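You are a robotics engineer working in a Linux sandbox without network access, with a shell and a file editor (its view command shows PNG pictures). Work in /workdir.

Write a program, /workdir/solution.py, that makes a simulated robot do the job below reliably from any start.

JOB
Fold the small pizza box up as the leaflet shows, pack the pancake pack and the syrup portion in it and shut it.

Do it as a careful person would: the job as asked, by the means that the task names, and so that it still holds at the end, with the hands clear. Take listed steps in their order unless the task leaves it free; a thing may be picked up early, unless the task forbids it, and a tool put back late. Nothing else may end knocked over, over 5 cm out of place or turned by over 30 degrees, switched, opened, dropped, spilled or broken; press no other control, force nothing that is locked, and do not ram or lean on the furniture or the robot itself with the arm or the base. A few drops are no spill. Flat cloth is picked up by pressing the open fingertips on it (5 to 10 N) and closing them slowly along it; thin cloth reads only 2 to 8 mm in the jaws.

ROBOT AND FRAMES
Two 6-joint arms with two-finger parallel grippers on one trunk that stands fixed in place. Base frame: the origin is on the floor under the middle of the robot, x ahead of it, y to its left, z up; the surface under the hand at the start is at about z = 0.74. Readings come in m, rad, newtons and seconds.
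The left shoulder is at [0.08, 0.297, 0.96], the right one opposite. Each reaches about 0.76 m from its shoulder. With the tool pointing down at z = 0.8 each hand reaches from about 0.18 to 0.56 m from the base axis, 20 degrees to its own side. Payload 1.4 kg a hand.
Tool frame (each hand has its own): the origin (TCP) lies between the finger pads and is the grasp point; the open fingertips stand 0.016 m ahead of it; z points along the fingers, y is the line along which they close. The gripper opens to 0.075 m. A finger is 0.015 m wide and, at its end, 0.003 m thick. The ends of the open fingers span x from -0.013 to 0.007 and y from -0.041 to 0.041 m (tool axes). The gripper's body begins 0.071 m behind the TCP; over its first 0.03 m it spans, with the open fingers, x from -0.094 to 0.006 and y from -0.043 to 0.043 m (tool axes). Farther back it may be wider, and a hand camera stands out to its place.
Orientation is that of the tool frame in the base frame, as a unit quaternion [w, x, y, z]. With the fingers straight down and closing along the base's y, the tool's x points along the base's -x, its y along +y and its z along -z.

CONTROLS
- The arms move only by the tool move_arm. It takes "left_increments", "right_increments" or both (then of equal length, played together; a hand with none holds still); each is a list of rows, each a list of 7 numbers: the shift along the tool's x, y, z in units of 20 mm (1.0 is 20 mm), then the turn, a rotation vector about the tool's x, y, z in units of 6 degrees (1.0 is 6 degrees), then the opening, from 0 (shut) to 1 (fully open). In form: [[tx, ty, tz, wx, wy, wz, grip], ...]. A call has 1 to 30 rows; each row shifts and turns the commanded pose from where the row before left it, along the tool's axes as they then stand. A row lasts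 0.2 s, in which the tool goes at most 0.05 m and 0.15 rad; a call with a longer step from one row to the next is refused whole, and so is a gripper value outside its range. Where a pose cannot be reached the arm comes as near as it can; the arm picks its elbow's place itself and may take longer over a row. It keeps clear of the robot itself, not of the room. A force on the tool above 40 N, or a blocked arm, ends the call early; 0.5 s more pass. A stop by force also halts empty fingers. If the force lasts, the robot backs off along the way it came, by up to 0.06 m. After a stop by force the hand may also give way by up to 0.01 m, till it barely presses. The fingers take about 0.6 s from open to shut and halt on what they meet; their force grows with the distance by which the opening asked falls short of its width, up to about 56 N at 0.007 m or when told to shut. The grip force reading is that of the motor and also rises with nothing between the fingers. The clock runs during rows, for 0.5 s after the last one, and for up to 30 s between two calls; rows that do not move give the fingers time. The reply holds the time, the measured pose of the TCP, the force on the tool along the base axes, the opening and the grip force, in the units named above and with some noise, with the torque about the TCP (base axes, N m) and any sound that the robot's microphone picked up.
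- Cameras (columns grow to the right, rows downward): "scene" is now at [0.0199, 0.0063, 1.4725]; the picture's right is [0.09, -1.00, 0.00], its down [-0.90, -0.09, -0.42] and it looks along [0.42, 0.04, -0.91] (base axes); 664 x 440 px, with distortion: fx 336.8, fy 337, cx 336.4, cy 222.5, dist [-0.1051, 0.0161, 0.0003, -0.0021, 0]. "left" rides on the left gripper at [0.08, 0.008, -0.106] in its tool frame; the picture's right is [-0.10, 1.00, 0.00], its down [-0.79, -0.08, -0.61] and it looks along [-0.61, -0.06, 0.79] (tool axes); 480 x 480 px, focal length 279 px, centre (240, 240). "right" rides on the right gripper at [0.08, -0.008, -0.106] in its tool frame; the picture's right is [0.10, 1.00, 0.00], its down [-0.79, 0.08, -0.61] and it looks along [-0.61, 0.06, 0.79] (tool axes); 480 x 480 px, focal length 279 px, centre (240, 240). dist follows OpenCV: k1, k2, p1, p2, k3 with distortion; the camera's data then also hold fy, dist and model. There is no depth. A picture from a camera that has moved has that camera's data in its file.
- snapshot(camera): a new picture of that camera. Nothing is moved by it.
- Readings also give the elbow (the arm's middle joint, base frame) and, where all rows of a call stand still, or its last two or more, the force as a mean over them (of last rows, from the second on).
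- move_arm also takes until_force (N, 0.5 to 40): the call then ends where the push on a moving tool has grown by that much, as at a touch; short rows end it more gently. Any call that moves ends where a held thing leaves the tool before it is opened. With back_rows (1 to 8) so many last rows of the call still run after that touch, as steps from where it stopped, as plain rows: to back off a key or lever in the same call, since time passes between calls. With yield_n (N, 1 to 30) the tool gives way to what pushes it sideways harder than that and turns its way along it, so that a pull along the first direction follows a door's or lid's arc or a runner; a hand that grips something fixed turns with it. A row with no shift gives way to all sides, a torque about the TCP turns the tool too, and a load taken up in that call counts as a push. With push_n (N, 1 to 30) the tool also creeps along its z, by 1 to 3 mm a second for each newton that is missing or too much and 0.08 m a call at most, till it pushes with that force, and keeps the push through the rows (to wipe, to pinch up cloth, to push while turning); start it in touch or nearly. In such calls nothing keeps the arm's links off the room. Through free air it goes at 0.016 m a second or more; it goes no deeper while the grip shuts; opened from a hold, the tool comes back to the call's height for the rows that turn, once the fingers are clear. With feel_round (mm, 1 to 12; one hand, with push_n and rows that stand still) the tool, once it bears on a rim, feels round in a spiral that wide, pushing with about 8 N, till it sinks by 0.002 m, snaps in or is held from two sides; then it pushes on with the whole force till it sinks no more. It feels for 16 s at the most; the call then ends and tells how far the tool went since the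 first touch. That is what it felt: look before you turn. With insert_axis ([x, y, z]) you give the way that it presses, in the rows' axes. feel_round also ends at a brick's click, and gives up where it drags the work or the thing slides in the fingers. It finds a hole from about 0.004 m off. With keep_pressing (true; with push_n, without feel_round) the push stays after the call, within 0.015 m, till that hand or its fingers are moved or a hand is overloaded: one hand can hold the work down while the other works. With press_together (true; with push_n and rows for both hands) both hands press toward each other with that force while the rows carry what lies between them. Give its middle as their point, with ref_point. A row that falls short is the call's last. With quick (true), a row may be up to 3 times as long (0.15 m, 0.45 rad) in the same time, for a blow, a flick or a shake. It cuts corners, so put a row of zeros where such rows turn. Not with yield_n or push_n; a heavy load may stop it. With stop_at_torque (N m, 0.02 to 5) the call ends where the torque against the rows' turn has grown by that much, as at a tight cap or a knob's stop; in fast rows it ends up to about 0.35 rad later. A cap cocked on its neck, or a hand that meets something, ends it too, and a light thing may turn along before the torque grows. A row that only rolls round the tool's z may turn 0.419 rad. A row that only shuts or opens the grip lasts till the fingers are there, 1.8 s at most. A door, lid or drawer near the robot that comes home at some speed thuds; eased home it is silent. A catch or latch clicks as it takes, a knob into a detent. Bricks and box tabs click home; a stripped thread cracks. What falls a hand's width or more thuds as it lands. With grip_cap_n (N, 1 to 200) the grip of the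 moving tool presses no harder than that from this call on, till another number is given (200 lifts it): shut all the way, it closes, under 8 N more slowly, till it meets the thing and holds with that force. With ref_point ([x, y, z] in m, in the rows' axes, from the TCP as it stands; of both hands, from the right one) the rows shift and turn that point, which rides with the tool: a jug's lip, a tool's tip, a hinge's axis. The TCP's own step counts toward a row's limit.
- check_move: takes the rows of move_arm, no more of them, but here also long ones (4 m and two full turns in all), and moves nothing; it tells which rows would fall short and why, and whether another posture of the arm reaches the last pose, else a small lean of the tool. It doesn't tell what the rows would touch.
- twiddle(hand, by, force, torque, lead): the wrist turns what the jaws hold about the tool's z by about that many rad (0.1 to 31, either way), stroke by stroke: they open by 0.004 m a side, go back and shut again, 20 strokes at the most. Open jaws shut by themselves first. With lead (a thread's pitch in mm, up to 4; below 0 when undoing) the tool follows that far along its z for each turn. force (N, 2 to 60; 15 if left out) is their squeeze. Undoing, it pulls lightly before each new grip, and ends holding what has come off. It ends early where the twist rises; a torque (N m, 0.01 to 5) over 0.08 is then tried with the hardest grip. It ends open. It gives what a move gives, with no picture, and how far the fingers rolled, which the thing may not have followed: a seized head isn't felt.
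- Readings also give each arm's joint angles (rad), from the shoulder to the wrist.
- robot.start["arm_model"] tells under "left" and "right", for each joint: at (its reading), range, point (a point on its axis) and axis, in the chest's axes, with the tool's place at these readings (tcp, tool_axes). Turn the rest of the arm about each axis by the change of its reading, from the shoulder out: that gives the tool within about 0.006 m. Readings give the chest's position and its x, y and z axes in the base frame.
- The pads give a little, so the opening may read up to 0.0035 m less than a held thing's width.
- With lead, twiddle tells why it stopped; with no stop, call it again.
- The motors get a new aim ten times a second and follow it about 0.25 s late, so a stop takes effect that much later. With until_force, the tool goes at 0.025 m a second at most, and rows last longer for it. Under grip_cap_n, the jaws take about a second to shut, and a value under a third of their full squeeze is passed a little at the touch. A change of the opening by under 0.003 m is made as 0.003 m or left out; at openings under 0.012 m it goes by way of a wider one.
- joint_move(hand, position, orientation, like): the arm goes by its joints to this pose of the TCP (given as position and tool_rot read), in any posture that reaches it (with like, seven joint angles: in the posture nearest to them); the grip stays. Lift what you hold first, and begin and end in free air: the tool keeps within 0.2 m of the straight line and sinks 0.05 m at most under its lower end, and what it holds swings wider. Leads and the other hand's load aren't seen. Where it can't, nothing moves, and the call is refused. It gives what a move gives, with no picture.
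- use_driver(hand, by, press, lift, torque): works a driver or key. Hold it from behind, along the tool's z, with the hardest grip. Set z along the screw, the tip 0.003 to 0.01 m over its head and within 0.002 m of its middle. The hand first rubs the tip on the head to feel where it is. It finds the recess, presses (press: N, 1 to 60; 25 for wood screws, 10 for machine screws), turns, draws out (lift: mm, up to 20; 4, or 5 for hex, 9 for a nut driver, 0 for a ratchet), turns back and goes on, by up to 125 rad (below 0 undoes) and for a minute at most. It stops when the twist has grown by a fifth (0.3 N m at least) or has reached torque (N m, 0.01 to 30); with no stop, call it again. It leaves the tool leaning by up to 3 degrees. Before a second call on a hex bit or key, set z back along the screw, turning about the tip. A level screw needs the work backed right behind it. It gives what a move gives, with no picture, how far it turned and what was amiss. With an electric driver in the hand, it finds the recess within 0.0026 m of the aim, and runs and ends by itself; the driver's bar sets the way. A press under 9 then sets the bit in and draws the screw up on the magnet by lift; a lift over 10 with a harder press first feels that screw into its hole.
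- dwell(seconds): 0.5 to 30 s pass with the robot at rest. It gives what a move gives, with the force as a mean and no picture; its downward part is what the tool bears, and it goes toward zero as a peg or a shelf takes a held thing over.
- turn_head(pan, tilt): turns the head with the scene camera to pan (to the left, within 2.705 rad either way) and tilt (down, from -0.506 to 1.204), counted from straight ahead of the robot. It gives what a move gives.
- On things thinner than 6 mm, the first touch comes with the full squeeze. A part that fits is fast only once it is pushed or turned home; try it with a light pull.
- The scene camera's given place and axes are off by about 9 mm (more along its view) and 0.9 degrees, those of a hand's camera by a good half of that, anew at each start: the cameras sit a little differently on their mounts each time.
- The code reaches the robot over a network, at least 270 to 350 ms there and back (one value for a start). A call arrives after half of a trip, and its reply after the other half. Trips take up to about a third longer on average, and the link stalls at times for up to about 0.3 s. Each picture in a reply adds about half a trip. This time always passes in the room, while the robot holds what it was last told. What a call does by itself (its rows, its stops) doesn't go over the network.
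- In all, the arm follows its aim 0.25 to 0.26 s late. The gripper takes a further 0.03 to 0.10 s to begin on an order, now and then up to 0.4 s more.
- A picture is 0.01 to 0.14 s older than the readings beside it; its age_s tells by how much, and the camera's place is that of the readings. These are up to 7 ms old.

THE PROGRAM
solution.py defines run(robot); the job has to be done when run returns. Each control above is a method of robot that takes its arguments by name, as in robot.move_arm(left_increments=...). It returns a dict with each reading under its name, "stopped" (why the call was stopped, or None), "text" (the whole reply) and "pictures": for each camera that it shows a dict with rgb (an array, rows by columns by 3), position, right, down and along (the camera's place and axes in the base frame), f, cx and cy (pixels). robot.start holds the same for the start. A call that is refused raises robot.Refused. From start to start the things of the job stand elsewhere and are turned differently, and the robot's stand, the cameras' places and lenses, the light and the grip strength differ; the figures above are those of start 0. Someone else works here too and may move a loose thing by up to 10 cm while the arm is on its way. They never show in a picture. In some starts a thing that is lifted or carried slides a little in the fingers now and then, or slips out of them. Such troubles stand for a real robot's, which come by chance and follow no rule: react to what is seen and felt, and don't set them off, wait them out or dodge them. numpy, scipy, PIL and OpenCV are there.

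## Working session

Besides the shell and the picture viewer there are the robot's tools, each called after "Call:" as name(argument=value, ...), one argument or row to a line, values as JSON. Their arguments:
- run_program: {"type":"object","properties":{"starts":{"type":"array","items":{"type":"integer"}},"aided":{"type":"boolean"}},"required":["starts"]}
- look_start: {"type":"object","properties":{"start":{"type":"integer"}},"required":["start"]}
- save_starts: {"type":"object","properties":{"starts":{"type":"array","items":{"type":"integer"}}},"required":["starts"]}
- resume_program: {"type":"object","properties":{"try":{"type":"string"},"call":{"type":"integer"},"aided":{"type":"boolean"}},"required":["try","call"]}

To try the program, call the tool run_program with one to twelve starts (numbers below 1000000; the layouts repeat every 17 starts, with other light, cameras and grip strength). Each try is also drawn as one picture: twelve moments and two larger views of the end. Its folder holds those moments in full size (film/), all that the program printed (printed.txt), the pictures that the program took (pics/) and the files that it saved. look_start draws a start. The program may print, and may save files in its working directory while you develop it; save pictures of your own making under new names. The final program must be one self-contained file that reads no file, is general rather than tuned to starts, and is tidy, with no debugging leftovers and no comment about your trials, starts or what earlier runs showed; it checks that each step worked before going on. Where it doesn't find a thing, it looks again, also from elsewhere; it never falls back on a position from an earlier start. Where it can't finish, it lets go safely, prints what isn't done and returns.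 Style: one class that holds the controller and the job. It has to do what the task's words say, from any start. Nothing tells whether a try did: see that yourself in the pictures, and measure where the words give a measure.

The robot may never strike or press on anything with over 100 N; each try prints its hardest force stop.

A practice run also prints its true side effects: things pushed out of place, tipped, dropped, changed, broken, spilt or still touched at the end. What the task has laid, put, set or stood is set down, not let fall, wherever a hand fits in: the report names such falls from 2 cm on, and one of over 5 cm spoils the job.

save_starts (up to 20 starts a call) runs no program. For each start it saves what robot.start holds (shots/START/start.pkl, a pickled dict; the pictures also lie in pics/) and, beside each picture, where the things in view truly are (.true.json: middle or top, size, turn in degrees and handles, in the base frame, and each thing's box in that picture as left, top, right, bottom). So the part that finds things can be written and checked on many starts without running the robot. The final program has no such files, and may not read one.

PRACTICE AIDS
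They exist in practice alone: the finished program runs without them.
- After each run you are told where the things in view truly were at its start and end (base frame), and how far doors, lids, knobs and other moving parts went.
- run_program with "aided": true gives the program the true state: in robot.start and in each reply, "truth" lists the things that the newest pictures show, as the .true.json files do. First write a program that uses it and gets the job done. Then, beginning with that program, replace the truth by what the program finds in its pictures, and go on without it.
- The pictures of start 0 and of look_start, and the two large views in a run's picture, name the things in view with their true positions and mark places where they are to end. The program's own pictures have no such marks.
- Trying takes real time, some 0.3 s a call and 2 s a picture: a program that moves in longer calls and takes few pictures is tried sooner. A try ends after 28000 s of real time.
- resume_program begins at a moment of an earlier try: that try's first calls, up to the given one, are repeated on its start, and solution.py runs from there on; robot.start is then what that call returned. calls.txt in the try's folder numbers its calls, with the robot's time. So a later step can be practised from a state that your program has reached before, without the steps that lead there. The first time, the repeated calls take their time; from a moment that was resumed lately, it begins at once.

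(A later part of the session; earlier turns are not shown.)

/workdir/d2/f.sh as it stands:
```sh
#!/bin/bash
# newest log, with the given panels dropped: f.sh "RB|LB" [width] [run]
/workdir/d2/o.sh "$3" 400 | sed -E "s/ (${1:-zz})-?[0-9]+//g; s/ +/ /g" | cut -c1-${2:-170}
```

```bash
cd /workdir; ls d2; wc -l d2/*.py; cat tmp/s.sh; cat tmp/f.sh; cat d2/b.sh; cat d2/x.sh
```

```text
a_geom.py
b.sh
b_path.py
blk.py
c_card.py
c_vision.py
c_ways.py
d_ctl.py
e1.py
e2.py
e2base.txt
e3.py
e4.py
e_see.py
f.sh
f_plan.py
g_job.py
lg.py
m.py
o.sh
old
old2
ovl.py
q.sh
r.sh
x.sh
y_dev.py
zoff.py
   147 d2/a_geom.py
    81 d2/b_path.py
    13 d2/blk.py
    48 d2/c_card.py
   291 d2/c_vision.py
   282 d2/c_ways.py
   222 d2/d_ctl.py
     3 d2/e1.py
     3 d2/e2.py
     5 d2/e3.py
     5 d2/e4.py
   224 d2/e_see.py
   151 d2/f_plan.py
   518 d2/g_job.py
    13 d2/lg.py
    11 d2/m.py
    18 d2/ovl.py
    98 d2/y_dev.py
    22 d2/zoff.py
  2155 total
#!/bin/bash
# summary of a run
for d in runs/$1_start*; do echo "$d: $(grep -E "==|MISHAP|UNFIN|Error|Refused|END" $d/out.txt | sed -E 's/ *# == .* ([0-9]+)$/@\1/; s/ *# MISHAP (.*)/[\1]/; s/END robot//' | tr '\n' ' ' | cut -c1-600)"; done
#!/bin/bash
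# compact log of the late steps
grep -vE "^travel" runs/$1/out.txt | sed -E 's/RS(8[7-9]|9[0-2]) LS(8[7-9]|9[0-2]) RF(8[7-9]|9[0-2]) LF(8[7-9]|9[0-2]) //; s/FW(89|90|91) WT[0-9]+ IW(9[0-9]|10[0-9]) //; s/RB(8[4-9]|90) LB(8[4-9]|90) //' | cut -c1-${2:-190}
#!/bin/bash
cd /workdir; cat d2/[a-y]_*.py d2/$1.py > solution.py; python3 -c "import ast;ast.parse(open('solution.py').read())"
#!/bin/bash
# x.sh eN run call from : build an experiment that resumes there
cd /workdir; cat d2/[a-y]_*.py d2/$1.py > solution.py; echo "RES=('$2',$3); FROM=${4:-0}; PRE=dict($5)" >> solution.py; python3 -c "import ast;ast.parse(open('solution.py').read())"
```

```bash
cd /workdir; sed -n 1,420p d2/g_job.py
```

```text
    # ---- The steps of the leaflet

    def holding(self, hand, y, press, away=15):
        """A hold on the card's middle line, the hand leaning toward its own end of the box."""
        lean, headings = (away, (160, 190, 130)) if hand == self.front else (-away, (215, 190, 240))
        return Way(hand, lambda *R: [pin(vec(0, y, 3), turn(X, lean) @ down(*R), press)], [(h, p) for p in (18, 8, 26) for h in headings])

    def ready(self, work, hold=None):
        """Makes room for some work, and sets the other hand's hold or parks that hand."""
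        self.place((work, hold))
        self.park(work[0].hand if hold else self.other(work[0].hand))
        if hold:
            self.move(hold.hand, self.approach(hold, self.room_for(work)[1])[0], tag="hold")

    def take(self, hand, path, cap=200):
        """Ends a path with card between the jaws."""
        self.move(hand, path, cap, "take")
        self.check_grip(hand)

    def check_grip(self, hand):
        if self.width(hand) < 0.8:
            raise Mishap("the card is not in the jaws")

    def slope(self, names):
        return max(0, sum(self.angle[name] for name in names))

    def prising(self, hand, names, out, length, spots):
        return Way(hand, lambda crease, R0: prise(crease, out, length, R0, min(20, self.slope(names)), self.inset, NIPS[self.nip][1]), spots)

    def prise_up(self, way, names, enough):
        """Bends a panel that lies flat till it stays high enough for a finger to get under its edge."""
        for k in range(5):
            before = self.slope(names)
            plant, roll, leave = self.approach(way._replace(options=way.options[2 * k:] + way.options[:2 * k]))
            self.move(way.hand, plant, NIPS[self.nip][0], "plant")
            span = self.width(way.hand)
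            if span > 35:
                self.move(way.hand, roll[:12], NIPS[self.nip][0], "roll12")
            caught = self.width(way.hand) > max(35, span - 16)
            self.move(way.hand, roll[12:] + leave if caught else leave[2 * (span <= 35):], 16, "roll")
            self.see(**{names[0]: self.angle[names[0]] + 12 * caught})
            self.inset = INSET if span > 35 else max(13, self.inset - 3)
            self.nip = 0 if self.slope(names) > before + 4 else (self.nip + 1) % len(NIPS)
            if self.slope(names) > enough:
                return
        raise Mishap("an edge won't rise")

    def either(self, job):
        """Makes ready for a job of one manoeuvre with whichever hand has more room for it, and gives that manoeuvre."""
        jobs = [job(hand) for hand in (self.back, self.front)]
        self.place(*jobs)
        work, _ = max(jobs, key=lambda job: min(20, self.room_for(*job)[0]))
        self.park(self.other(work[0].hand))
        return work[0]

    def side_job(self, name, hand, stage):
        out = X if name == "RS" else -X

        def fold(crease, R0):
            take, radius = clamp(crease, out, 51, R0, np.clip(self.angle[name], 16, 66), 20)
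            return take, swing(crease, out, radius, R0, 70, 138, 80), [step(width=36, rows=3), step(by=60 * Z)]

        end = 1 if hand == self.back else -1
        spots = [(81.5 * out + y * end * Y, down(-90 * end, lean)) for y in (0, 35, -35, 62, -62) for lean in (20, 28, 12)]
        return [self.prising(hand, [name], out, 51, spots) if stage == "lift" else Way(hand, fold, spots)], None

    def fold_side(self):
        room = lambda name: max(self.room_for(*self.side_job(name, hand, "fold"))[0] for hand in HANDS)
        name = max((name for name in ("RS", "LS") if self.angle[name] < 60), key=lambda name: (self.angle[name] > 15, min(12, room(name))))
        if self.angle[name] < 16:
            self.prise_up(self.either(lambda hand: self.side_job(name, hand, "lift")), [name], 16)
        way = self.either(lambda hand: self.side_job(name, hand, "fold"))
        take, fold, leave = self.approach(way)
        self.take(way.hand, take)
        self.move(way.hand, fold[:len(fold) // 2 + 2], tag="fold")
        self.move(way.hand, fold[len(fold) // 2 + 2:] + leave)
        self.see(**{name: 76})

    def ear(self, name, tops=(135, 125, 105, 85), start=None):
        side, end = 1 if name[0] == "R" else -1, 1 if name[1] == "B" else -1

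        def make(top, lean, flip):
            up, inward = hinge(side * X, min(84, self.angle[name[0] + "S"] + 3))
            foot = vec(81.5 * side, 83.2 * end, 1.5) + 24 * up
            return twist(foot, up, end * Y, inward, 38, 25, flip, lean, self.angle[name] if start is None else start, top, 60)

        return Way(self.back if end > 0 else self.front, make, product(tops, (0, 15, -15), (1, -1)))

    def ear_job(self, names):
        hold = self.holding(self.front, -170, 12) if names[0][1] == "B" else self.holding(self.back, 170, 12)
        return [self.ear(name, *more) for name in names for more in (([85], 0), ([130], 42))], hold

    def fold_ears(self, names):
        work, hold = self.ear_job(names)
        if self.locked:
            self.grip_tray(work)
        else:
            self.ready(work, hold)
        for name in names + names:
            if self.angle[name] < 64:
                way = self.ear(name) if self.angle[name] < 30 else self.ear(name, (135, 125))
                take, fold, leave = self.approach(way)
                self.take(way.hand, take)
                self.move(way.hand, fold, tag="twist")
                self.move(way.hand, leave)
                self.see(**{name: 60})
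        if self.locked:
            self.free_tray()
        else:
            self.move(hold.hand, UNPIN)

    def front_ways(self):
        def make(crease, R0):
            take, reach = clamp(crease, -Y, 52, R0, np.clip(self.slope(("IW", "WT")), 17, 55), 30)
            rise = [step(on_front(wall, bend, reach - 3.4), turn(-X, wall + bend - 90) @ R0, M=-100 * X, F=hinge(-Y, wall)[1], rows=1)
                    for wall, bend in between((0, 60), (92, 25))] + [step(M=-100 * X, F=2 * Y, rows=3)]
            return take, rise, [step(on_front(60, 30, reach - 3.4), R0, rows=6), step(width=50, rows=3), step(by=45 * Z)]

        spots = [(vec(0, -141, 0), down(180, pitch)) for pitch in (15, 22, 8)]
        return Way(self.front, make, spots), self.prising(self.front, ("IW", "WT"), -Y, 52, spots), self.holding(self.back, 72, 18, 25)

    def raise_front(self):
        way, lift, hold = self.front_ways()
        if self.slope(("IW", "WT")) < 16:
            self.ready([lift, way])
            self.prise_up(lift, ("IW", "WT"), 16)
        self.ready([way], hold)
        take, rise, leave = self.approach(way)
        self.take(way.hand, take)
        self.move(way.hand, rise, tag="rise")
        self.move(way.hand, leave)
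        self.move(hold.hand, UNPIN)
        self.see(FW=44, IW=20)

    def rolling(self):
        def steady(lean):
            return [side_grip("LS", self.angle["LS"], 50, lean)[0] + [on_side("LS", 90, 50, lean, F=-3 * Z, rows=3), step(F=-9 * Z, rows=2)]]

        def make(lean):
            bend = self.slope(("IW", "WT"))
            return roll_over(self.angle["FW"], bend, self.angle["RS"]) if bend < 65 else roll_again(self.angle["FW"], lean)

        return [Way(self.front, make, product((5, 15)))], Way(self.back, steady, product((25, 18, 32)))

    def seating(self, y=-83):
        return Way(self.back, lambda heading, x: [pin(vec(x, y, 55), down(heading, 8, 27), 8), [step(F=-22 * Z)]], product((245, 232, 220), (-55, -40)))

    def seat_tabs(self):
        """The back hand presses on the pinched wall's top while the jaws drag the tabs over their slots, and ease to let them sink."""
        clicks, y = self.clicks, -83
        for _ in range(4):
            touch, press = self.approach(self.seating(y))
            self.move(self.back, touch, tag="seat")
            if self.tip(self.back)[2] > 45:
                self.move(self.back, press + [step(F=-26 * Z)], tag="seat")
                for cap in (14, 25, 40):
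                    if self.clicks == clicks:
                        self.move(self.front, [step(width=15, rows=3), step(width=0, rows=6)], cap, tag="nip")
                    if self.clicks == clicks:
                        self.move(self.front, [step(width=15, rows=4)], cap, tag="ease")
                y += 3
            else:
                y -= 4
            self.move(self.back, UNPIN)
            if self.clicks > clicks:
                return True
            self.move(self.front, [step(width=0, rows=5)], TRAY_GRIP)
        return False

    def lock_front(self):
        if self.angle["FW"] < 32:
            self.raise_front()
        if self.angle["FW"] < 32:
            raise Mishap("the front wall stays down")
        (way,), hold = job = self.rolling()
        self.ready(*job)
        self.check_grip(hold.hand)
        self.angle.update(LS=90, LF=85)
        push, over, pinch = self.approach(way)
        self.move(way.hand, push, tag="push")
        self.move(way.hand, over[:-2], tag="over")
        self.move(way.hand, over[-2:], tag="over")
        self.take(way.hand, pinch)
        self.move(hold.hand, [step(rows=2), step(width=30, rows=3), step(by=60 * Z)])
        self.tray = pinch[0]
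        self.angle.update(LOCKED, WT=68, IW=112)
        self.see()
        self.place(([self.seating()], self.tray_hold()))
        clicked = self.seat_tabs()
        self.free_tray()
        self.angle.update(LOCKED if clicked else FRONT_SHAPES[2])
        self.see(**{name: self.angle[name] for name in ("FW", "RB", "LB")})
        self.locked = self.angle["FW"] > 80
        if self.locked:
            self.angle.update(LOCKED)

    def tray_hold(self):
        """The front hand's grip on the front wall: the one that it has, else a new one."""
        if self.tray:
            return Way(self.front, lambda _: [[self.tray], []], [(None,)])
        return Way(self.front, lambda pitch: [tray_grip(pitch)], product((15, 25, 5)))

    def grip_tray(self, work):
        """The front hand holds the tray from now on, where there is room for the other hand's work."""
        if not self.tray:
            self.park(self.back)
            path, = self.approach(self.tray_hold())
            self.take(self.front, path, TRAY_GRIP)
            self.tray = dict(path[0], **path[1], width=0)
        self.place((work, self.tray_hold()))

    def free_tray(self):
        if self.tray:
            self.tray = None
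            self.move(self.front, [step(width=40, rows=3), step(by=(66 - self.tip(self.front)[2]) * Z), step(by=vec(0, -25, 25))])

    def back_ways(self):
        def make(crease, R0):
            take, reach = clamp(crease, Y, 42.3, R0, np.clip(self.angle["FL"], 19, 55), 32)
            return take, *lift_lid(R0, reach + 8)

        spots = [(vec(0, 300.7, 0), down(180, pitch)) for pitch in (20, 28, 12)]
        return Way(self.back, make, spots), self.prising(self.back, ["FL"], Y, 42.3, spots), Way(self.front, tuck, product((32, 26, 38)))

    def lift_back(self):
        """One hand lifts the lid by its flap while the other keeps the back ears in and the tray down."""
        way, lift, ears = self.back_ways()
        if self.angle["FL"] < 18:
            self.ready([lift, way])
            self.prise_up(lift, ["FL"], 18)
        self.place(([way], ears))
        self.park(self.front)
        take, rise, _ = self.approach(way)
        self.take(way.hand, take)
        self.angle.update(FL=54)
        self.move(ears.hand, self.approach(ears, self.rows(way.hand, rise))[0], tag="tuck")
        reach = np.linalg.norm((self.tip(way.hand) - vec(0, 300.7, 1.5))[1:])
        rise, leave = lift_lid(turn(X, 32) @ take[0]["R"], np.clip(reach, 15, 40))
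        self.move(way.hand, rise[:len(rise) * 2 // 3], tag="first")
        self.move(way.hand, rise[len(rise) * 2 // 3:], tag="first")
        self.move(way.hand, leave)
        self.move(ears.hand, UNTUCK)
        self.angle.update(RB=82, LB=82)
        self.see(BW=26, LID=5, FL=10)

    def shoving(self):
        return Way(self.back, lambda pitch: shove(pitch, self.angle["BW"], self.angle["LID"]), product((20, 28, 12)))

    def raise_back(self):
        """Pushes the back wall upright, so that the lid stays well off the table."""
        if self.slope(("BW", "LID")) < 16 and self.angle["RW"] < 30:
            self.lift_back()
        if self.angle["BW"] < 8 or self.slope(("BW", "LID")) < 12:
            raise Mishap("the back wall stays down")
        way = self.shoving()
        self.grip_tray([way])
        push, ease = self.approach(way)
        self.move(self.front, [step(F=-6 * Z)])
        self.move(self.back, push, tag="shove")
        self.move(self.back, ease)
        self.see(BW=40, LID=self.angle["LID"])

    def wing(self, name):
        def make(end, lean, flip):
            out, (p, up, inward) = X if name == "RW" else -X, on_lid(self.angle["BW"], self.angle["LID"], 118)
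            return twist(p + 77.2 * out, up, out, inward, 26, 30, flip, lean, self.angle[name], end, 130)

        return Way(self.back, make, product((138, 128), (30, 22) if name == "RW" else (20, 10, 30, 0), (1, -1)))

    def flap(self):
        return Way(self.back, lambda end, pitch: bend_flap(self.angle["BW"], self.angle["LID"], self.angle["FL"], pitch, end), product((125, 115, 105), (35, 45, 25)))

    def fold_flap(self, name, way, rest):
        self.grip_tray([way])
        take, fold, leave = self.approach(way)
        self.take(way.hand, take)
        self.move(way.hand, fold, tag="fold")
        self.move(way.hand, leave)
        self.see(**{name: rest})

    def berth(self, name):
        """A place in the box for a thing, clear of what is in there already."""
        room = lambda p: min([32] + [self.off_thing(other, self.box[0] + self.box[1] @ p) for other in self.packed])
        return max([BERTHS[name][0]] + [vec(x, y, 0) for x in (40, -40) for y in (-32, 42)], key=room)

    def fetching(self, name, hand):
        size, goal = SIZES[name], self.berth(name)

        def make(pitch, swing, facing):
            origin, axes = self.things[name]
            along = axes[:, 0] @ self.box[1]
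            return fetch((origin - self.box[0]) @ self.box[1] + 6 * Z, np.degrees(np.arctan2(along[1], along[0])) + swing, goal + 9 * Z, facing, pitch, size[1])

        return Way(hand, make, product((0, 10, -10, 20, -20), range(0, 360, 180 if size[0] > size[1] else 45), BERTHS[name][1]))

    def putting(self, name):
        way = self.fetching(name, "left" if self.things[name][0][1] > 0 else "right")
        return Way(way.hand, lambda *option: way.make(*option)[2:], [option for option in way.options if option[1] == 0], 0)

    def pack(self, name):
        self.place(([self.putting(other) for other in self.things] + list(self.closing_ways()), None))
        self.park(*HANDS)
        self.find(name, self.see())
        if name in self.packed:
            return
        self.wanted = name
        way = max((self.fetching(name, hand) for hand in HANDS), key=lambda way: self.choose(way)[0] + 5 * (way.hand == self.putting(name).hand))
        hand, cramped = way.hand, lambda option: -min(12, self.clearance(hand, self.rows(hand, way.make(*option)[0][:2])).min())
        self.park(self.other(hand))
        take, lift, put, leave = self.approach(way._replace(options=sorted(way.options, key=cramped)))
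        back = self.rows(hand, [dict(take[0], width=0)] + take[1:3])
        self.move(hand, take, SOFT_GRIP, "take")
        try:
            self.carry(hand, lift)
            self.travel(hand, put[0], cap=SOFT_GRIP)
            self.see()
            self.carry(hand, put)
            if self.tip(hand)[2] > 19:
                raise Mishap(f"the {name} won't go down")
        except Mishap:
            if self.laden(hand):
                self.play({hand: self.route(hand, self.aim[hand], back[0]) + back}, SOFT_GRIP)
            raise
        self.move(hand, leave, SOFT_GRIP, "leave")
        self.wanted = None
        del self.things[name]
        self.find(name, self.see())

    def carry(self, hand, path):
        if not self.laden(hand):
            raise Mishap(f"the {self.wanted} is not in the jaws")
        self.move(hand, path, SOFT_GRIP, "carry")

    def closing_ways(self):
        return (Way(self.back, lambda dip: far_cradle(self.angle["BW"], self.angle["LID"], dip), product((39, 49, 29)), 1),
                Way(self.front, near_cradle, product((74, 84, 64)), 0),
                Way(self.front, lambda pitch: shut(np.clip(self.slope(("BW", "LID")) - 90, 45, 72), pitch), product((15, 25, 5)), 0),
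                Way(self.back, backstop, product((36, 30)), 0))

    def together(self, back, front, tag, check=True):
        self.move(self.back, back, tag=tag, **{self.front: front})
        if check and any((np.abs(self.pose(hand)[0] - self.aim[hand][0]) > (18, 18, 12)).any() for hand in HANDS):
            raise Mishap("the lid has caught")

    def lower_lid(self):
        if self.slope(("BW", "LID")) < 22 or self.angle["BW"] < self.angle["LID"] - 12:
            self.raise_back()
        far, near, *_ = work = self.closing_ways()
        self.grip_tray(list(work))
        rise = self.approach(far)[0]
        self.jolted = True
        self.move(self.front, [step(F=-6 * Z)])
        self.move(self.back, rise, tag="rise")
        self.free_tray()
        self.angle.update(RB=88, LB=88)
        self.see(BW=85, LID=AJAR + 5)
        reach, *others = self.approach(near)
        steering = Way(far.hand, lambda dip: far.make(dip)[1:], far.options)
        room, option, _ = self.choose(steering)
        if self.angle["BW"] < 60 or room < -12:
            raise Mishap("the back wall won't stand")
        self.move(self.front, reach, tag="near")
        for i, (back, front) in enumerate(zip(steering.make(*option), others)):
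            self.together(back, front, "wings", i)
        self.see(BW=87, LID=65, RW=86, LW=86)

    def check_wings(self):
        if not self.wings_in():
            raise Mishap("a wing is outside")

    def wings_in(self):
        return self.angle["BW"] > 76 and self.angle["LID"] > 44 and min(self.angle["RW"], self.angle["LW"]) > 77

    def shut_lid(self):
        *_, way, stop = self.closing_ways()
        reach, *mine = self.approach(stop)
        self.check_wings()
        self.move(self.back, reach, tag="stop")
        reach, *others = self.approach(way)
        self.check_wings()
        self.move(self.front, reach, tag="lip")
        for back, front in zip(mine, others):
            self.together(back, front, "shut")
        self.angle.update(BW=89)
        self.see(LID=85, FL=90)

    def flap_in(self):
        return self.slope(("BW", "LID")) > 165 and self.angle["FL"] > 66

    def lift_again(self, end):
        """Opens a lid that has stuck with a wing or the flap outside."""
        way = Way(self.front, lambda pitch: reopen(self.angle["BW"], self.angle["LID"], self.angle["FL"], end, pitch), product((15, 30, 0)))
        self.ready([way])
        self.move(self.front, self.approach(way)[0], tag="reopen")
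        self.see(LID=end, **{name: self.angle[name] for name in ["BW", "FL"] + ["RW", "LW"] * (end < 50)})

    def repack(self):
        """Packs again what has slid to where the flap or a wing would land on it."""
        self.park(*HANDS)
        for name in SIZES:
            self.find(name, self.see())
            if name in self.things:
                self.pack(name)

    def close(self):
        """Steers the wings and the flap in, and presses on the lid's edge till the fingertips meet the front wall beside it."""
        if not self.wings_in():
            if self.angle["BW"] > 70 and self.angle["LID"] > 42:
                self.lift_again(20)
            if self.jolted:
                self.repack()
            self.lower_lid()
        elif not self.flap_in() and self.slope(("BW", "LID")) > 160:
            self.lift_again(60)
        self.check_wings()
        if not self.flap_in():
            self.shut_lid()
        if not self.flap_in():
            raise Mishap("the flap is outside")
```

```bash
cd /workdir; sed -n 420,520p d2/g_job.py; cat d2/c_ways.py
```

```text
            raise Mishap("the flap is outside")
        self.park(self.back)
        way = Way(self.front, lambda pitch: [pin(vec(0, -74, 56), down(-90, pitch), 11)], product((0, -8, 8)))
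        self.move(self.front, self.approach(way)[0], tag="press")
        if self.tip(self.front)[2] > 59:
            raise Mishap("the lid won't go home")
        self.move(self.front, [step(F=-20 * Z)], tag="press")
        self.move(self.front, UNPIN)
        self.park(self.front)
        self.see(LID=89)
        self.shut = self.flap_in() and self.slope(("BW", "LID")) > 173

    # ---- The whole job

    def let_go(self):
        """Opens the jaws and takes the hands away. One of them may have to wait for the other."""
        self.tray = self.wanted = None
        near = [hand for hand in HANDS if self.clearance(hand, [self.aim[hand]])[0] < 40]
        for hand in near:
            ways = [sample(self.aim[hand], [step(rows=2), step(width=max(40, self.width(hand) + 8), rows=3), step(by=shift, speed=15)], ROOM)
                    for shift in (50 * Z, 45 * Z - 25 * X, 45 * Z + 25 * X, -45 * self.aim[hand][1][:, 2])]
            self.play({hand: max(ways, key=lambda rows: min(0, self.margin({hand: rows})))})
        if near and self.calibrated:
            with contextlib.suppress(Mishap):
                self.review(0.85)
        for hand in HANDS * 3:
            with contextlib.suppress(Mishap):
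                self.park(hand)

    def review(self, least):
        self.see(least, **{name: self.angle[name] for name in self.bent()})

    def take_stock(self):
        """Looks at all that may have moved, from more sides while the picture isn't clear."""
        for hand, way in [(None, None), *product(HANDS, VIEWPOINTS[:2])]:
            with contextlib.suppress(Mishap):
                if not hand or self.visit(hand, [self.box[0] + self.box[1] @ vec(0, y, 40) for y in (30, -40, 100)], way):
                    self.review(0.62 if hand else 0.75)
                    return
        raise Unfinished("the box is not to be seen")

    def attempt(self, what, done, act, *arguments):
        """Does a step till it is seen to be done."""
        self.note("==", what, self.ncall)
        for _ in range(5):
            if done():
                return
            try:
                act(*arguments)
            except Mishap as mishap:
                print(f"{what}: {mishap}")
                self.note("MISHAP", mishap)
                self.let_go()
                if self.calibrated:
                    self.take_stock()
        if not done():
            raise Unfinished(what + " failed again and again")

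    def prepare(self):
        """Finds all things, and calibrates the arms on the blank, provided that it has lain still meanwhile."""
        views = [self.survey()]
        origin = self.box[0]
        for name in SIZES:
            self.find(name, views)
        views += self.tour("left") + self.tour("right")
        self.survey()
        if np.linalg.norm(self.box[0] - origin) < 5:
            self.calibrate(views)
            self.calibrated = True
            self.see()

    def steps(self):
        past = lambda limit, *names: lambda: min(self.angle[name] for name in names) > limit
        return [("finding the things", lambda: self.calibrated, self.prepare),
                ("folding the first side up", lambda: past(60, "RS")() or past(60, "LS")(), self.fold_side),
                ("folding the second side up", past(60, "RS", "LS"), self.fold_side),
                ("folding the front ears in", past(62, "RF", "LF"), self.fold_ears, ["RF", "LF"]),
                ("folding the back ears in", past(62, "RB", "LB"), self.fold_ears, ["RB", "LB"]),
                ("locking the front wall", lambda: self.locked, self.lock_front),
                ("keeping the back ears in", past(50, "RB", "LB"), self.fold_ears, ["RB", "LB"]),
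                ("raising the back wall", lambda: self.slope(("BW", "LID")) > 32 and self.angle["BW"] > 28, self.raise_back),
                ("folding the first wing", past(55, "RW"), lambda: self.fold_flap("RW", self.wing("RW"), 72)),
                ("folding the second wing", past(55, "LW"), lambda: self.fold_flap("LW", self.wing("LW"), 72)),
                ("folding the flap", past(45, "FL"), lambda: self.fold_flap("FL", self.flap(), 60)),
                *[("packing the " + name, lambda name=name: name in self.packed, self.pack, name) for name in SIZES],
                ("shutting the lid", lambda: self.shut, self.close)]

    def run(self):
        steps = self.steps()
        try:
            self.let_go()
            while steps:
                self.attempt(*steps[0])
                del steps[0]
            print("The box is folded, packed and shut.")
        except (Unfinished, self.robot.Refused) as trouble:
            print(f"Stopped: {trouble}. Not done: {', '.join(what for what, *_ in steps)}.")
        finally:
            self.let_go()


# ---- Paths of the fingertips, in the box's frame. Most come in parts, between which the job checks how things stand.
def pin(p, R, press, width=0):
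    """The fingertips come down on the card and hold it on the table."""
    return [step(p + 60 * Z, R, width=width), step(p + 12 * Z, speed=25), step(p, speed=5), step(F=-6 * Z), step(F=-press * Z)]


UNPIN = [step(F=-6 * Z), step(rows=2), step(by=15 * Z, speed=8), step(by=60 * Z)]


def prise(crease, out, length, R0, start, inset, press):
    """One finger pins the card inside the crease, the other nips the panel's edge and the hand rolls it up.

    On the way the inner finger slides into the crease, where the rising panel stops it.
    """
    axis, inner = np.cross(out, Z), -np.sign(R0[:, 1] @ out) * Y / 2
    spot, force = crease - inset * out + 3 * Z, -press * (0.3 * out + Z)
    flat, wide, span = turn(axis, -3.5) @ R0, min(OPEN, inset + length + 10), inset + length * np.cos(np.radians(start))
    plant = [step(spot + 45 * Z + 12 * out, flat, width=wide, at=inner * wide), step(spot + 10 * Z, at=inner * wide, speed=15),
             step(spot, at=inner * wide, speed=5), step(F=-6 * Z, at=inner * wide * 0.7), step(F=-press * Z, at=inner * wide * 0.8),
             step(spot, F=force, M=-250 * axis, at=inner * span, width=0, rows=6)]
    roll = []
    for tilt in np.r_[-3.5:6:1.6, 6:50 - start / 2:2.4]:
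        slid, ease = np.clip((tilt - 8) / 22, 0, 1), np.clip((tilt - 25) / 25, 0, 1)
        roll.append(step(spot + slid * (inset - 2) * out, turn(axis, tilt) @ R0, F=force + ease * (2 * out + 4 * Z),
                         M=axis * min(300, 12 * tilt), at=inner * (span - slid * inset), rows=1))
    leave = [step(spot, F=-10 * Z, at=inner * wide, width=wide, rows=3), step(spot, flat, F=-5 * Z, at=inner * wide),
             step(), step(by=14 * Z, speed=10), step(by=31 * Z)]
    return plant, roll, leave


def clamp(crease, out, length, R0, start, tilt):
    """The outer finger goes down beside the raised edge; the jaws shut and rise till they hold the panel's faces."""
    axis, outer = np.cross(out, Z), np.sign(R0[:, 1] @ out) * Y / 2
    along = -hinge(out, 90 - tilt)[0]
    edge = lambda angle: crease + 1.5 * Z + length * hinge(out, angle)[0] - 1.5 * hinge(out, angle)[1]
    depth = min(22, (edge(start)[2] - 2) / -along[2])
    span = lambda angle: (3 + depth * np.cos(np.radians(angle + tilt))) / np.sin(np.radians(angle + tilt))
    under = lambda angle: np.maximum(edge(angle) + depth * along, (-999, -999, 4.5))
    tip, clear = under(start), (12 - depth * along @ out) * out
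    wide = min(OPEN, span(start) + 14 + clear @ out)
    path = [step(tip + clear + 45 * Z, turn(axis, -tilt) @ R0, width=wide, at=outer * wide),
            step(tip + clear + 8 * Z, at=outer * wide, speed=15), step(tip + clear, at=outer * wide, speed=5),
            step(tip, at=outer * wide, speed=6)]
    widths = np.r_[np.linspace(wide, span(start), 7), span(start)]
    path += [step(tip, at=outer * coming, width=width, rows=1) for width, coming in zip(widths, widths[1:])]
    for angle in np.linspace(start, 90 - tilt, 12)[1:]:
        path.append(step(under(angle), at=outer * span(angle), width=span(angle) * (span(angle) > 12),
                         F=-3 * Z, M=axis * min(150, 7 * (angle - start)), rows=1))
    return path + [step(F=-3 * Z, M=axis * 150, width=0, rows=4)], length - depth


def between(start, end):
    """Angles from just after start to end, some 6 degrees apart."""
    return np.linspace(start, end, 2 + int(np.abs(np.subtract(end, start)).max() / 6))[1:]


def swing(crease, out, radius, R0, start, end, rest):
    """Turns a panel that is held by its faces about its crease, and eases it back to where it will stay."""
    axis = np.cross(out, Z)
    held = lambda angle, strain, rows=1: step(crease + 1.5 * Z + radius * hinge(out, angle)[0], turn(axis, angle - 90) @ R0,
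                                              F=-(3 + 5 * strain) * Z, M=axis * 500 * strain, rows=rows)
    return ([held(a, a / end) for a in between(start, end)] + [held(end, 1, 2)]
            + [held(a, (a - rest) / (end - rest)) for a in between(end, rest)])


def twist(foot, up, along, inward, radius, depth, flip, lean, start, end, moment):
    """Takes a flap from the end of its crease and twists it. The flap points `along` at 0 and `inward` at 90."""
    axis = np.cross(along, inward)
    fingers = -up * np.cos(np.radians(lean)) - along * np.sin(np.radians(lean))
    R0 = np.c_[np.cross(flip * inward, fingers), flip * inward, fingers]
    held = lambda a, **more: step(foot + turn(axis, a) @ along * radius, turn(axis, a) @ R0, **more)
    first = held(start)
    take = [step(first["p"] - first["R"][:, 2] * (depth + 18), first["R"], width=36), dict(first, speed=15), step(width=0, rows=4)]
    fold = [held(a, M=axis * moment * min(1, (a - start) / 30), rows=1) for a in between(start, end)] + [step(M=axis * moment, rows=3)]
    leave = [held(a, rows=1) for a in between(end, max(start, 0.6 * end))]
    return take, fold + leave, [step(width=26, rows=3), step(by=-leave[-1]["R"][:, 2] * (depth + 18), speed=20)]


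def on_front(wall, bend, reach, off=0):
    """The point `reach` along the inner wall and `off` its outer face, for the front wall's angle and the bend at its top."""
    along, inward = hinge(-Y, wall + bend)
    top = vec(0, -86.5, 1.5) + 51 * hinge(-Y, wall)[0] + 6.9 * hinge(-Y, wall + np.interp(bend, (0, 64, 140, 180), (0, 16, 16, 55)))[0]
    return top + reach * along - off * inward


def on_side(name, angle, y, lean, radius=31, **more):
    """The fingertips astride a side wall, leaning toward the front."""
    out = X if name == "RS" else -X
    R = turn(np.cross(out, Z), angle - 90) @ down(-90 * np.sign(lean), abs(lean))
    return step(81.5 * out + vec(0, y, 1.5) + radius * hinge(out, angle)[0], R, **more)


def side_grip(name, angle, y, lean):
    """Takes a side wall by its faces, and lets go of it."""
    if angle > 55:
        angle = max(angle, 76)
        take = [on_side(name, angle, y, lean, 85, width=50), on_side(name, angle, y, lean, speed=15), step(width=0, rows=6)]
        return take, [step(rows=2), step(width=44, rows=3), step(by=60 * Z)]
    out = X if name == "RS" else -X
    return clamp(81.5 * out + y * Y, out, 51, down(-90 * np.sign(lean), abs(lean)), max(17, angle), 20)[0], [step(rows=2), step(width=60, rows=3), step(by=60 * Z)]


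def roll_over(wall0, bend0, side0, x=39.0, near=33):
    """One finger rolls the inner wall over the ears. The other first holds a side upright, then backs the front wall."""
    inner = -Y / 2

    def touch(wall, bend, radius, off, width, tilt, lean, spin=0, push=0, press=0, **more):
        R = turn(X, lean) @ turn(Y, tilt) @ down(-90 - spin)
        inward = hinge(-Y, wall + bend)[1]
        corner = 7 * R[:, 0] * np.clip(5 * R[:, 0] @ inward, -1, 1)
        clear = off + 1.5 + max(0, 6 * (R @ inner) @ inward)
        return step(x * X + on_front(wall, bend, radius, clear) - corner, R, at=inner * width, width=width, F=push * inward - press * X, **more)

    def braced(bend, radius, lean, push, rows):
        drop = touch(89, bend, radius, 0, OPEN, 20, lean)["p"][2] - 36
        return touch(89, bend, radius, 0, np.hypot(drop, 44), np.degrees(np.arctan2(drop, 44)), lean, push=push, press=3, rows=rows)

    first = touch(wall0, bend0, near, 18, OPEN, 32, 20)
    push = [dict(first, p=first["p"] + vec(0, -15, 45)), dict(first, speed=15)]
    push += [touch(wall0 + (89 - wall0) * u, bend0 + 12 * u, near, 0, OPEN, 32, 20, push=3 * u, rows=1) for u in np.linspace(0, 1, 8)]
    push = [dict(s, p=s["p"] + X * np.clip(46 / np.tan(np.radians(side0)) - 16, 0, 18)) for s in push]
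    over = [braced(bend0 + 16, near, 20, 4, 7)]
    over += [braced(bend, near + 3 * u, 20 - 20 * u, 5 + 4 * u, 3) for bend, u in zip(np.linspace(bend0 + 30, 140, 6), np.linspace(0, 1, 6))]
    over += [touch(89, 140, 34, 0, 70, 10, 0, push=6, rows=4), touch(89, 140, 34, 0, 70, 28, 0, 88, push=6, rows=14)]
    R = over[-1]["R"]
    over += [step(vec(x, -84, 30), R, width=40, rows=7)]
    return push, over, [step(vec(x, -82, 12), R, width=0, F=-2 * Z, rows=5), step(F=-3 * Z, rows=5)]


def roll_again(wall0, lean, x=39.0):
    """For an inner wall that is bent already, the jaws push the front wall and a side upright across their corner.

    One finger stays on the front wall, and the other one climbs onto the inner wall and folds it down.
    """
    def astride(x, y, width, spin, tilt=0, lean=0, z=31, **more):
        R = turn(Z, -spin) @ turn(X, tilt) @ turn(Y, lean) @ down(-178)
        return step(vec(x, y - 7 * np.sin(np.radians(spin)), z), R, at=Y * width / 2, width=width, **more)

    def corner(wall, width, spin, **more):
        s, c = np.sin(np.radians(spin)), np.cos(np.radians(spin))
        return astride(83 + 7 * c - width * s, -88 - 51 * np.cos(np.radians(wall)), width, spin, lean=lean, **more)

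    first = corner(wall0 - 20, OPEN, 24)
    push = [dict(first, p=first["p"] + vec(32, 0, 55)), dict(first, p=first["p"] + 32 * X, speed=15), corner(wall0, 71, 24, F=-2 * X, speed=10)]
    push += [corner(wall0 + (90 - wall0) * u, 71 - 25 * u, 24 + 34 * u, F=3 * u * Y - 2 * X, rows=2) for u in np.linspace(0, 1, 7)[1:]]
    over = [astride(48, -88, 46 + 16 * u, 58, 36 * u, lean, F=3 * Y, rows=2) for u in (0.25, 0.5, 0.75, 1)]
    over += [astride(x, -88, 50, 0, 38, lean, F=3 * Y, rows=9)]
    over += [astride(x, -88, 50 - 20 * u, 0, 38 - 38 * u, lean + (28 - lean) * u, F=2 * Y - 5 * u * Z, rows=3) for u in np.linspace(0, 1, 6)[1:]]
    return push, over, [step(vec(x, -82, 12), over[-1]["R"], width=0, F=-2 * Z, rows=5), step(F=-3 * Z, rows=5)]


def tray_grip(pitch):
    """Takes the finished front wall between the jaws."""
    return [step(vec(0, -83, 80), down(180, pitch), width=40), step(vec(0, -83, 30), speed=15), step(width=0, rows=6)]


def tuck(pitch):
    """The open fingers push both back ears in and then hold the tray's floor down."""
    return [[step(vec(0, 130, 85), down(90, pitch), width=68), step(vec(0, 130, 18), speed=15), step(vec(0, 75, 14), F=-2 * Y, speed=10),
             step(vec(0, 73, 3), F=-1 * Y, speed=5), step(F=-14 * Z)]]


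UNTUCK = [step(rows=3), step(vec(0, 80, 25), speed=8), step(vec(0, 76, 70), speed=10), step(vec(0, 40, 110))]


def on_lid(wall, lid, s):
    """The point s along the lid, the way along it, and its inner face's normal."""
    up, inward = hinge(Y, wall + lid)
    return vec(0, 86.5, 1.5) + 51.1 * hinge(Y, wall)[0] + s * up, up, inward


def lift_lid(R0, reach):
    """Lifts the lid by the flap in the jaws. A pull keeps it straight, so that it is the back wall's crease that gives."""
    def held(wall, lid, flap, pull):
        p, up, inward = on_lid(wall, lid, 163.1)
        return step(p + reach * hinge(Y, wall + lid + flap)[0], turn(X, wall + lid + flap - 90) @ R0, F=pull * up + inward, rows=1)

    stops = (0, 0, 58, 0), (12, 3, 35, 4), (35, 4, 10, 5), (72, 4, -5, 5), (72, 4, -5, 5), (40, 4, 10, 1), (32, 4, 12, 0)
    return ([held(*stop) for start, end in zip(stops, stops[1:]) for stop in between(start, end)],
            [step(width=40, rows=3), step(by=45 * hinge(Y, 50)[0])])


def bend_flap(wall, lid, start, pitch, end):
    """Takes the flap by its tip and folds it, lowering the lid as the hand tilts."""
    def held(wall, angle, back=0, **more):
        slope = wall + lid + angle
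        return step(on_lid(wall, lid, 163.1)[0] + (22 + back) * hinge(Y, slope)[0], turn(X, slope - 90) @ down(180, pitch), **more)

    take = [held(wall, start, 45, width=44), held(wall, start, speed=15), step(width=0, rows=4)]
    fold = [held(wall, angle, M=X * min(130, 5 * (angle - start)), rows=1) for angle in between(start, end)] + [step(M=130 * X, rows=3)]
    fold += [held(*pair, rows=1) for pair in between((wall, end), (wall - 5, 0.6 * end))]
    return take, fold, [step(width=30, rows=3), held(wall - 5, 0.6 * end, 45, speed=20)]


def shove(pitch, wall, lid):
    """The shut fingers slide down the back of the lid and push the back wall upright."""
    def touch(wall, lid, s, tilt, push=0, speed=15):
        p, _, inward = on_lid(wall, lid, s)
        return step(p - 3 * inward, turn(X, tilt - 90) @ down(180, pitch), width=0, F=push * inward, speed=speed)

    s, low = np.interp(wall + lid, (45, 75), (145, 30)), max(0, 58 - wall - lid)
    first = touch(wall, lid, s, np.clip(wall + lid - 25, 18, 32), speed=10)
    push = [dict(first, p=first["p"] + vec(0, 30, -15 * s / 145)), first, touch(wall + 0.8 * low, lid + 0.2 * low, s, 22, 1),
            touch(wall + low + 2, lid, 15, 30, 1), touch(wall + low + 8, 0, -10, 34, 2), touch(90, 0, -10, 44, 5, 8)]
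    ease = [touch(*stop, speed=20) for stop in ((72, 0, 5, 40), (68, 0, 90, 40), (50, 0, 130, 30), (32, 0, 145, 22))]
    return push, ease + [step(by=40 * Y)]


def fetch(p, heading, goal, facing, pitch, grip):
    """Takes a thing at p by its width and sets it down at the goal."""
    take = [step(p + 70 * Z, down(heading, pitch), width=OPEN), step(p + 25 * Z, speed=20), step(p, speed=8), step(width=0, rows=10)]
    put = [step(goal + 85 * Z, down(facing, pitch), width=0, rows=1), step(goal + 15 * Z, speed=15), step(goal, F=-2 * Z, speed=5), step(F=-3 * Z, rows=2)]
    return take, [step(p + 25 * Z, speed=10), step(p + 85 * Z, speed=25)], put, [step(width=grip + 10, rows=4), step(by=25 * Z, speed=10), step(by=70 * Z)]


def cradle(side, wall, lid, s, lean, roll, rolled=1, gap=0, push=1, squeeze=0, out=0, **more):
    """One finger stands behind the lid at s while the other one pushes a wing in. It is the far hand that bears on the lid."""
    p, up, inward = on_lid(wall, lid, s)
    width, tilt = 36 / np.sin(np.radians(roll)), turn(up, -side * roll * rolled)
    p = p - (7.5 + 3.5 * side) * inward + side * X * (69 + 3 * side + out - width * np.cos(np.radians(roll)))
    fingers = tilt @ inward * np.cos(np.radians(lean)) - up * np.sin(np.radians(lean))
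    width = min(OPEN, width + gap)
    return step(p, np.c_[np.cross(tilt @ X, fingers), tilt @ X, fingers], width=width, at=-side * Y * width / 2,
                F=push * inward - squeeze * side * X, **more)


def steer_wing(side, dip, roll):
    """Keeps a wing pushed in while the lid comes down between the sides, and lets go of it. The far hand takes the lid on lower."""
    at = lambda lid, **more: cradle(side, 90, lid, 128, dip - lid, roll, **more)
    lower = [at(67, out=14, rows=4), at(69, out=22, rolled=0.3, rows=5), at(80, out=22, rolled=0.3, speed=8), step(rows=2)]
    return ([at(AJAR, push=0, squeeze=2, rows=5), at(AJAR, push=0, squeeze=5, rows=3)],
            *([at(lid, push=push, squeeze=5, rows=3) for lid in part] for push, part in ((1, (26, 34, 42, 51)), (2, (58, 64, 67)))),
            (lower if side < 0 else [at(67, gap=30, push=0, rows=4)]) + [step(by=vec(20 * side, 20, 50))])


def far_cradle(wall, lid, dip):
    """Raises the lid from behind, a little too far so as to tame its spring, with a finger ready beside the far wing."""
    stops = [*np.linspace((wall, lid, 148, np.clip(112 - wall - lid, 45, 88)), (90, 16, 146, 30), 4), (90, 31, 140, 20)]
    first = cradle(-1, *stops[0], 24, 0.2, 30, 0, out=14)
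    rise = [dict(first, p=first["p"] + vec(0, 30, -13)), dict(first, speed=10)]
    rise += [cradle(-1, *stop, 24, 0.2, 30, out=14, speed=15) for stop in stops[1:]]
    return rise + [cradle(-1, 90, AJAR, 128, dip - AJAR, 29, rolled, 30, out=26, speed=10) for rolled in (0.2, 0.9)], *steer_wing(-1, dip, 29)


def near_cradle(dip):
    first = cradle(1, 90, AJAR, 128, dip - AJAR, 45, 0.7, 30, 0)
    return [dict(first, p=first["p"] - 30 * on_lid(90, AJAR, 0)[2]), dict(first, speed=10)], *steer_wing(1, dip, 45)


def lip(lid, pitch, gap=0, roll=27, push=0, squeeze=0, **more):
    """One finger bears on the top of the lid while the other one pushes the flap in."""
    p, up, inward = on_lid(90, lid, 163.1)
    width = 60 + min(gap, 15)
    return step(p - 3 * inward + (gap - width + 2) * up, turn(X, roll + lid - 90) @ down(180, pitch), width=width, at=-Y * width / 2,
                F=push * inward + squeeze * Y, **more)


def shut(lid, pitch):
    """Steers the flap behind the front wall, then rolls that finger out while the other one takes the lid home."""
    first = lip(lid, pitch, 36, 19)
    steer = [lip(lid + 1, pitch, push=2, squeeze=2, rows=6), lip(lid + 2, pitch, push=2, squeeze=5, rows=4)]
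    steer += [lip(a, pitch, push=2, squeeze=5, rows=3) for a in np.linspace(lid + 2, 83, 5)[1:]]
    home = [lip(85, pitch, push=3, rows=3), lip(86, pitch, 15, 12, 3, rows=4), lip(88, pitch, 15, 0, 2, rows=4)]
    return [dict(first, p=first["p"] + 35 * Z), dict(first, speed=10)], steer, home, [step(rows=2), step(by=50 * Z, speed=10)]


def reopen(wall, lid, flap, end, pitch):
    """The shut fingers reach under the flap and lift the lid."""
    def under(lid, reach, drop, **more):
        p = on_lid(wall, lid, 163.1)[0] + 42.3 * hinge(Y, wall + lid + flap)[0] + reach * Y - drop * Z
        return step(p - Y * max(0, p[1] + 91) * (p[2] < 60), turn(X, 62) @ down(180, pitch), width=0, **more)

    return [[under(lid, -35, 5), under(lid, 14, 24, speed=10)] + [under(angle, 18, 12, speed=12) for angle in between(lid, end)] + [step(by=-60 * Y, speed=15)]]


def backstop(pitch):
    """The open fingertips stand behind the back wall and take the push on the flap."""
    at = lambda gap, **more: step(vec(0, 93 + gap, 28), down(-90, pitch), width=OPEN, **more)
    return ([at(25), at(2, speed=8)], [at(0, F=-2 * Y, rows=6), at(0, F=-5 * Y, rows=3)], [at(0, rows=3)],
            [at(20, rows=4), step(by=vec(0, 20, 60))])
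```

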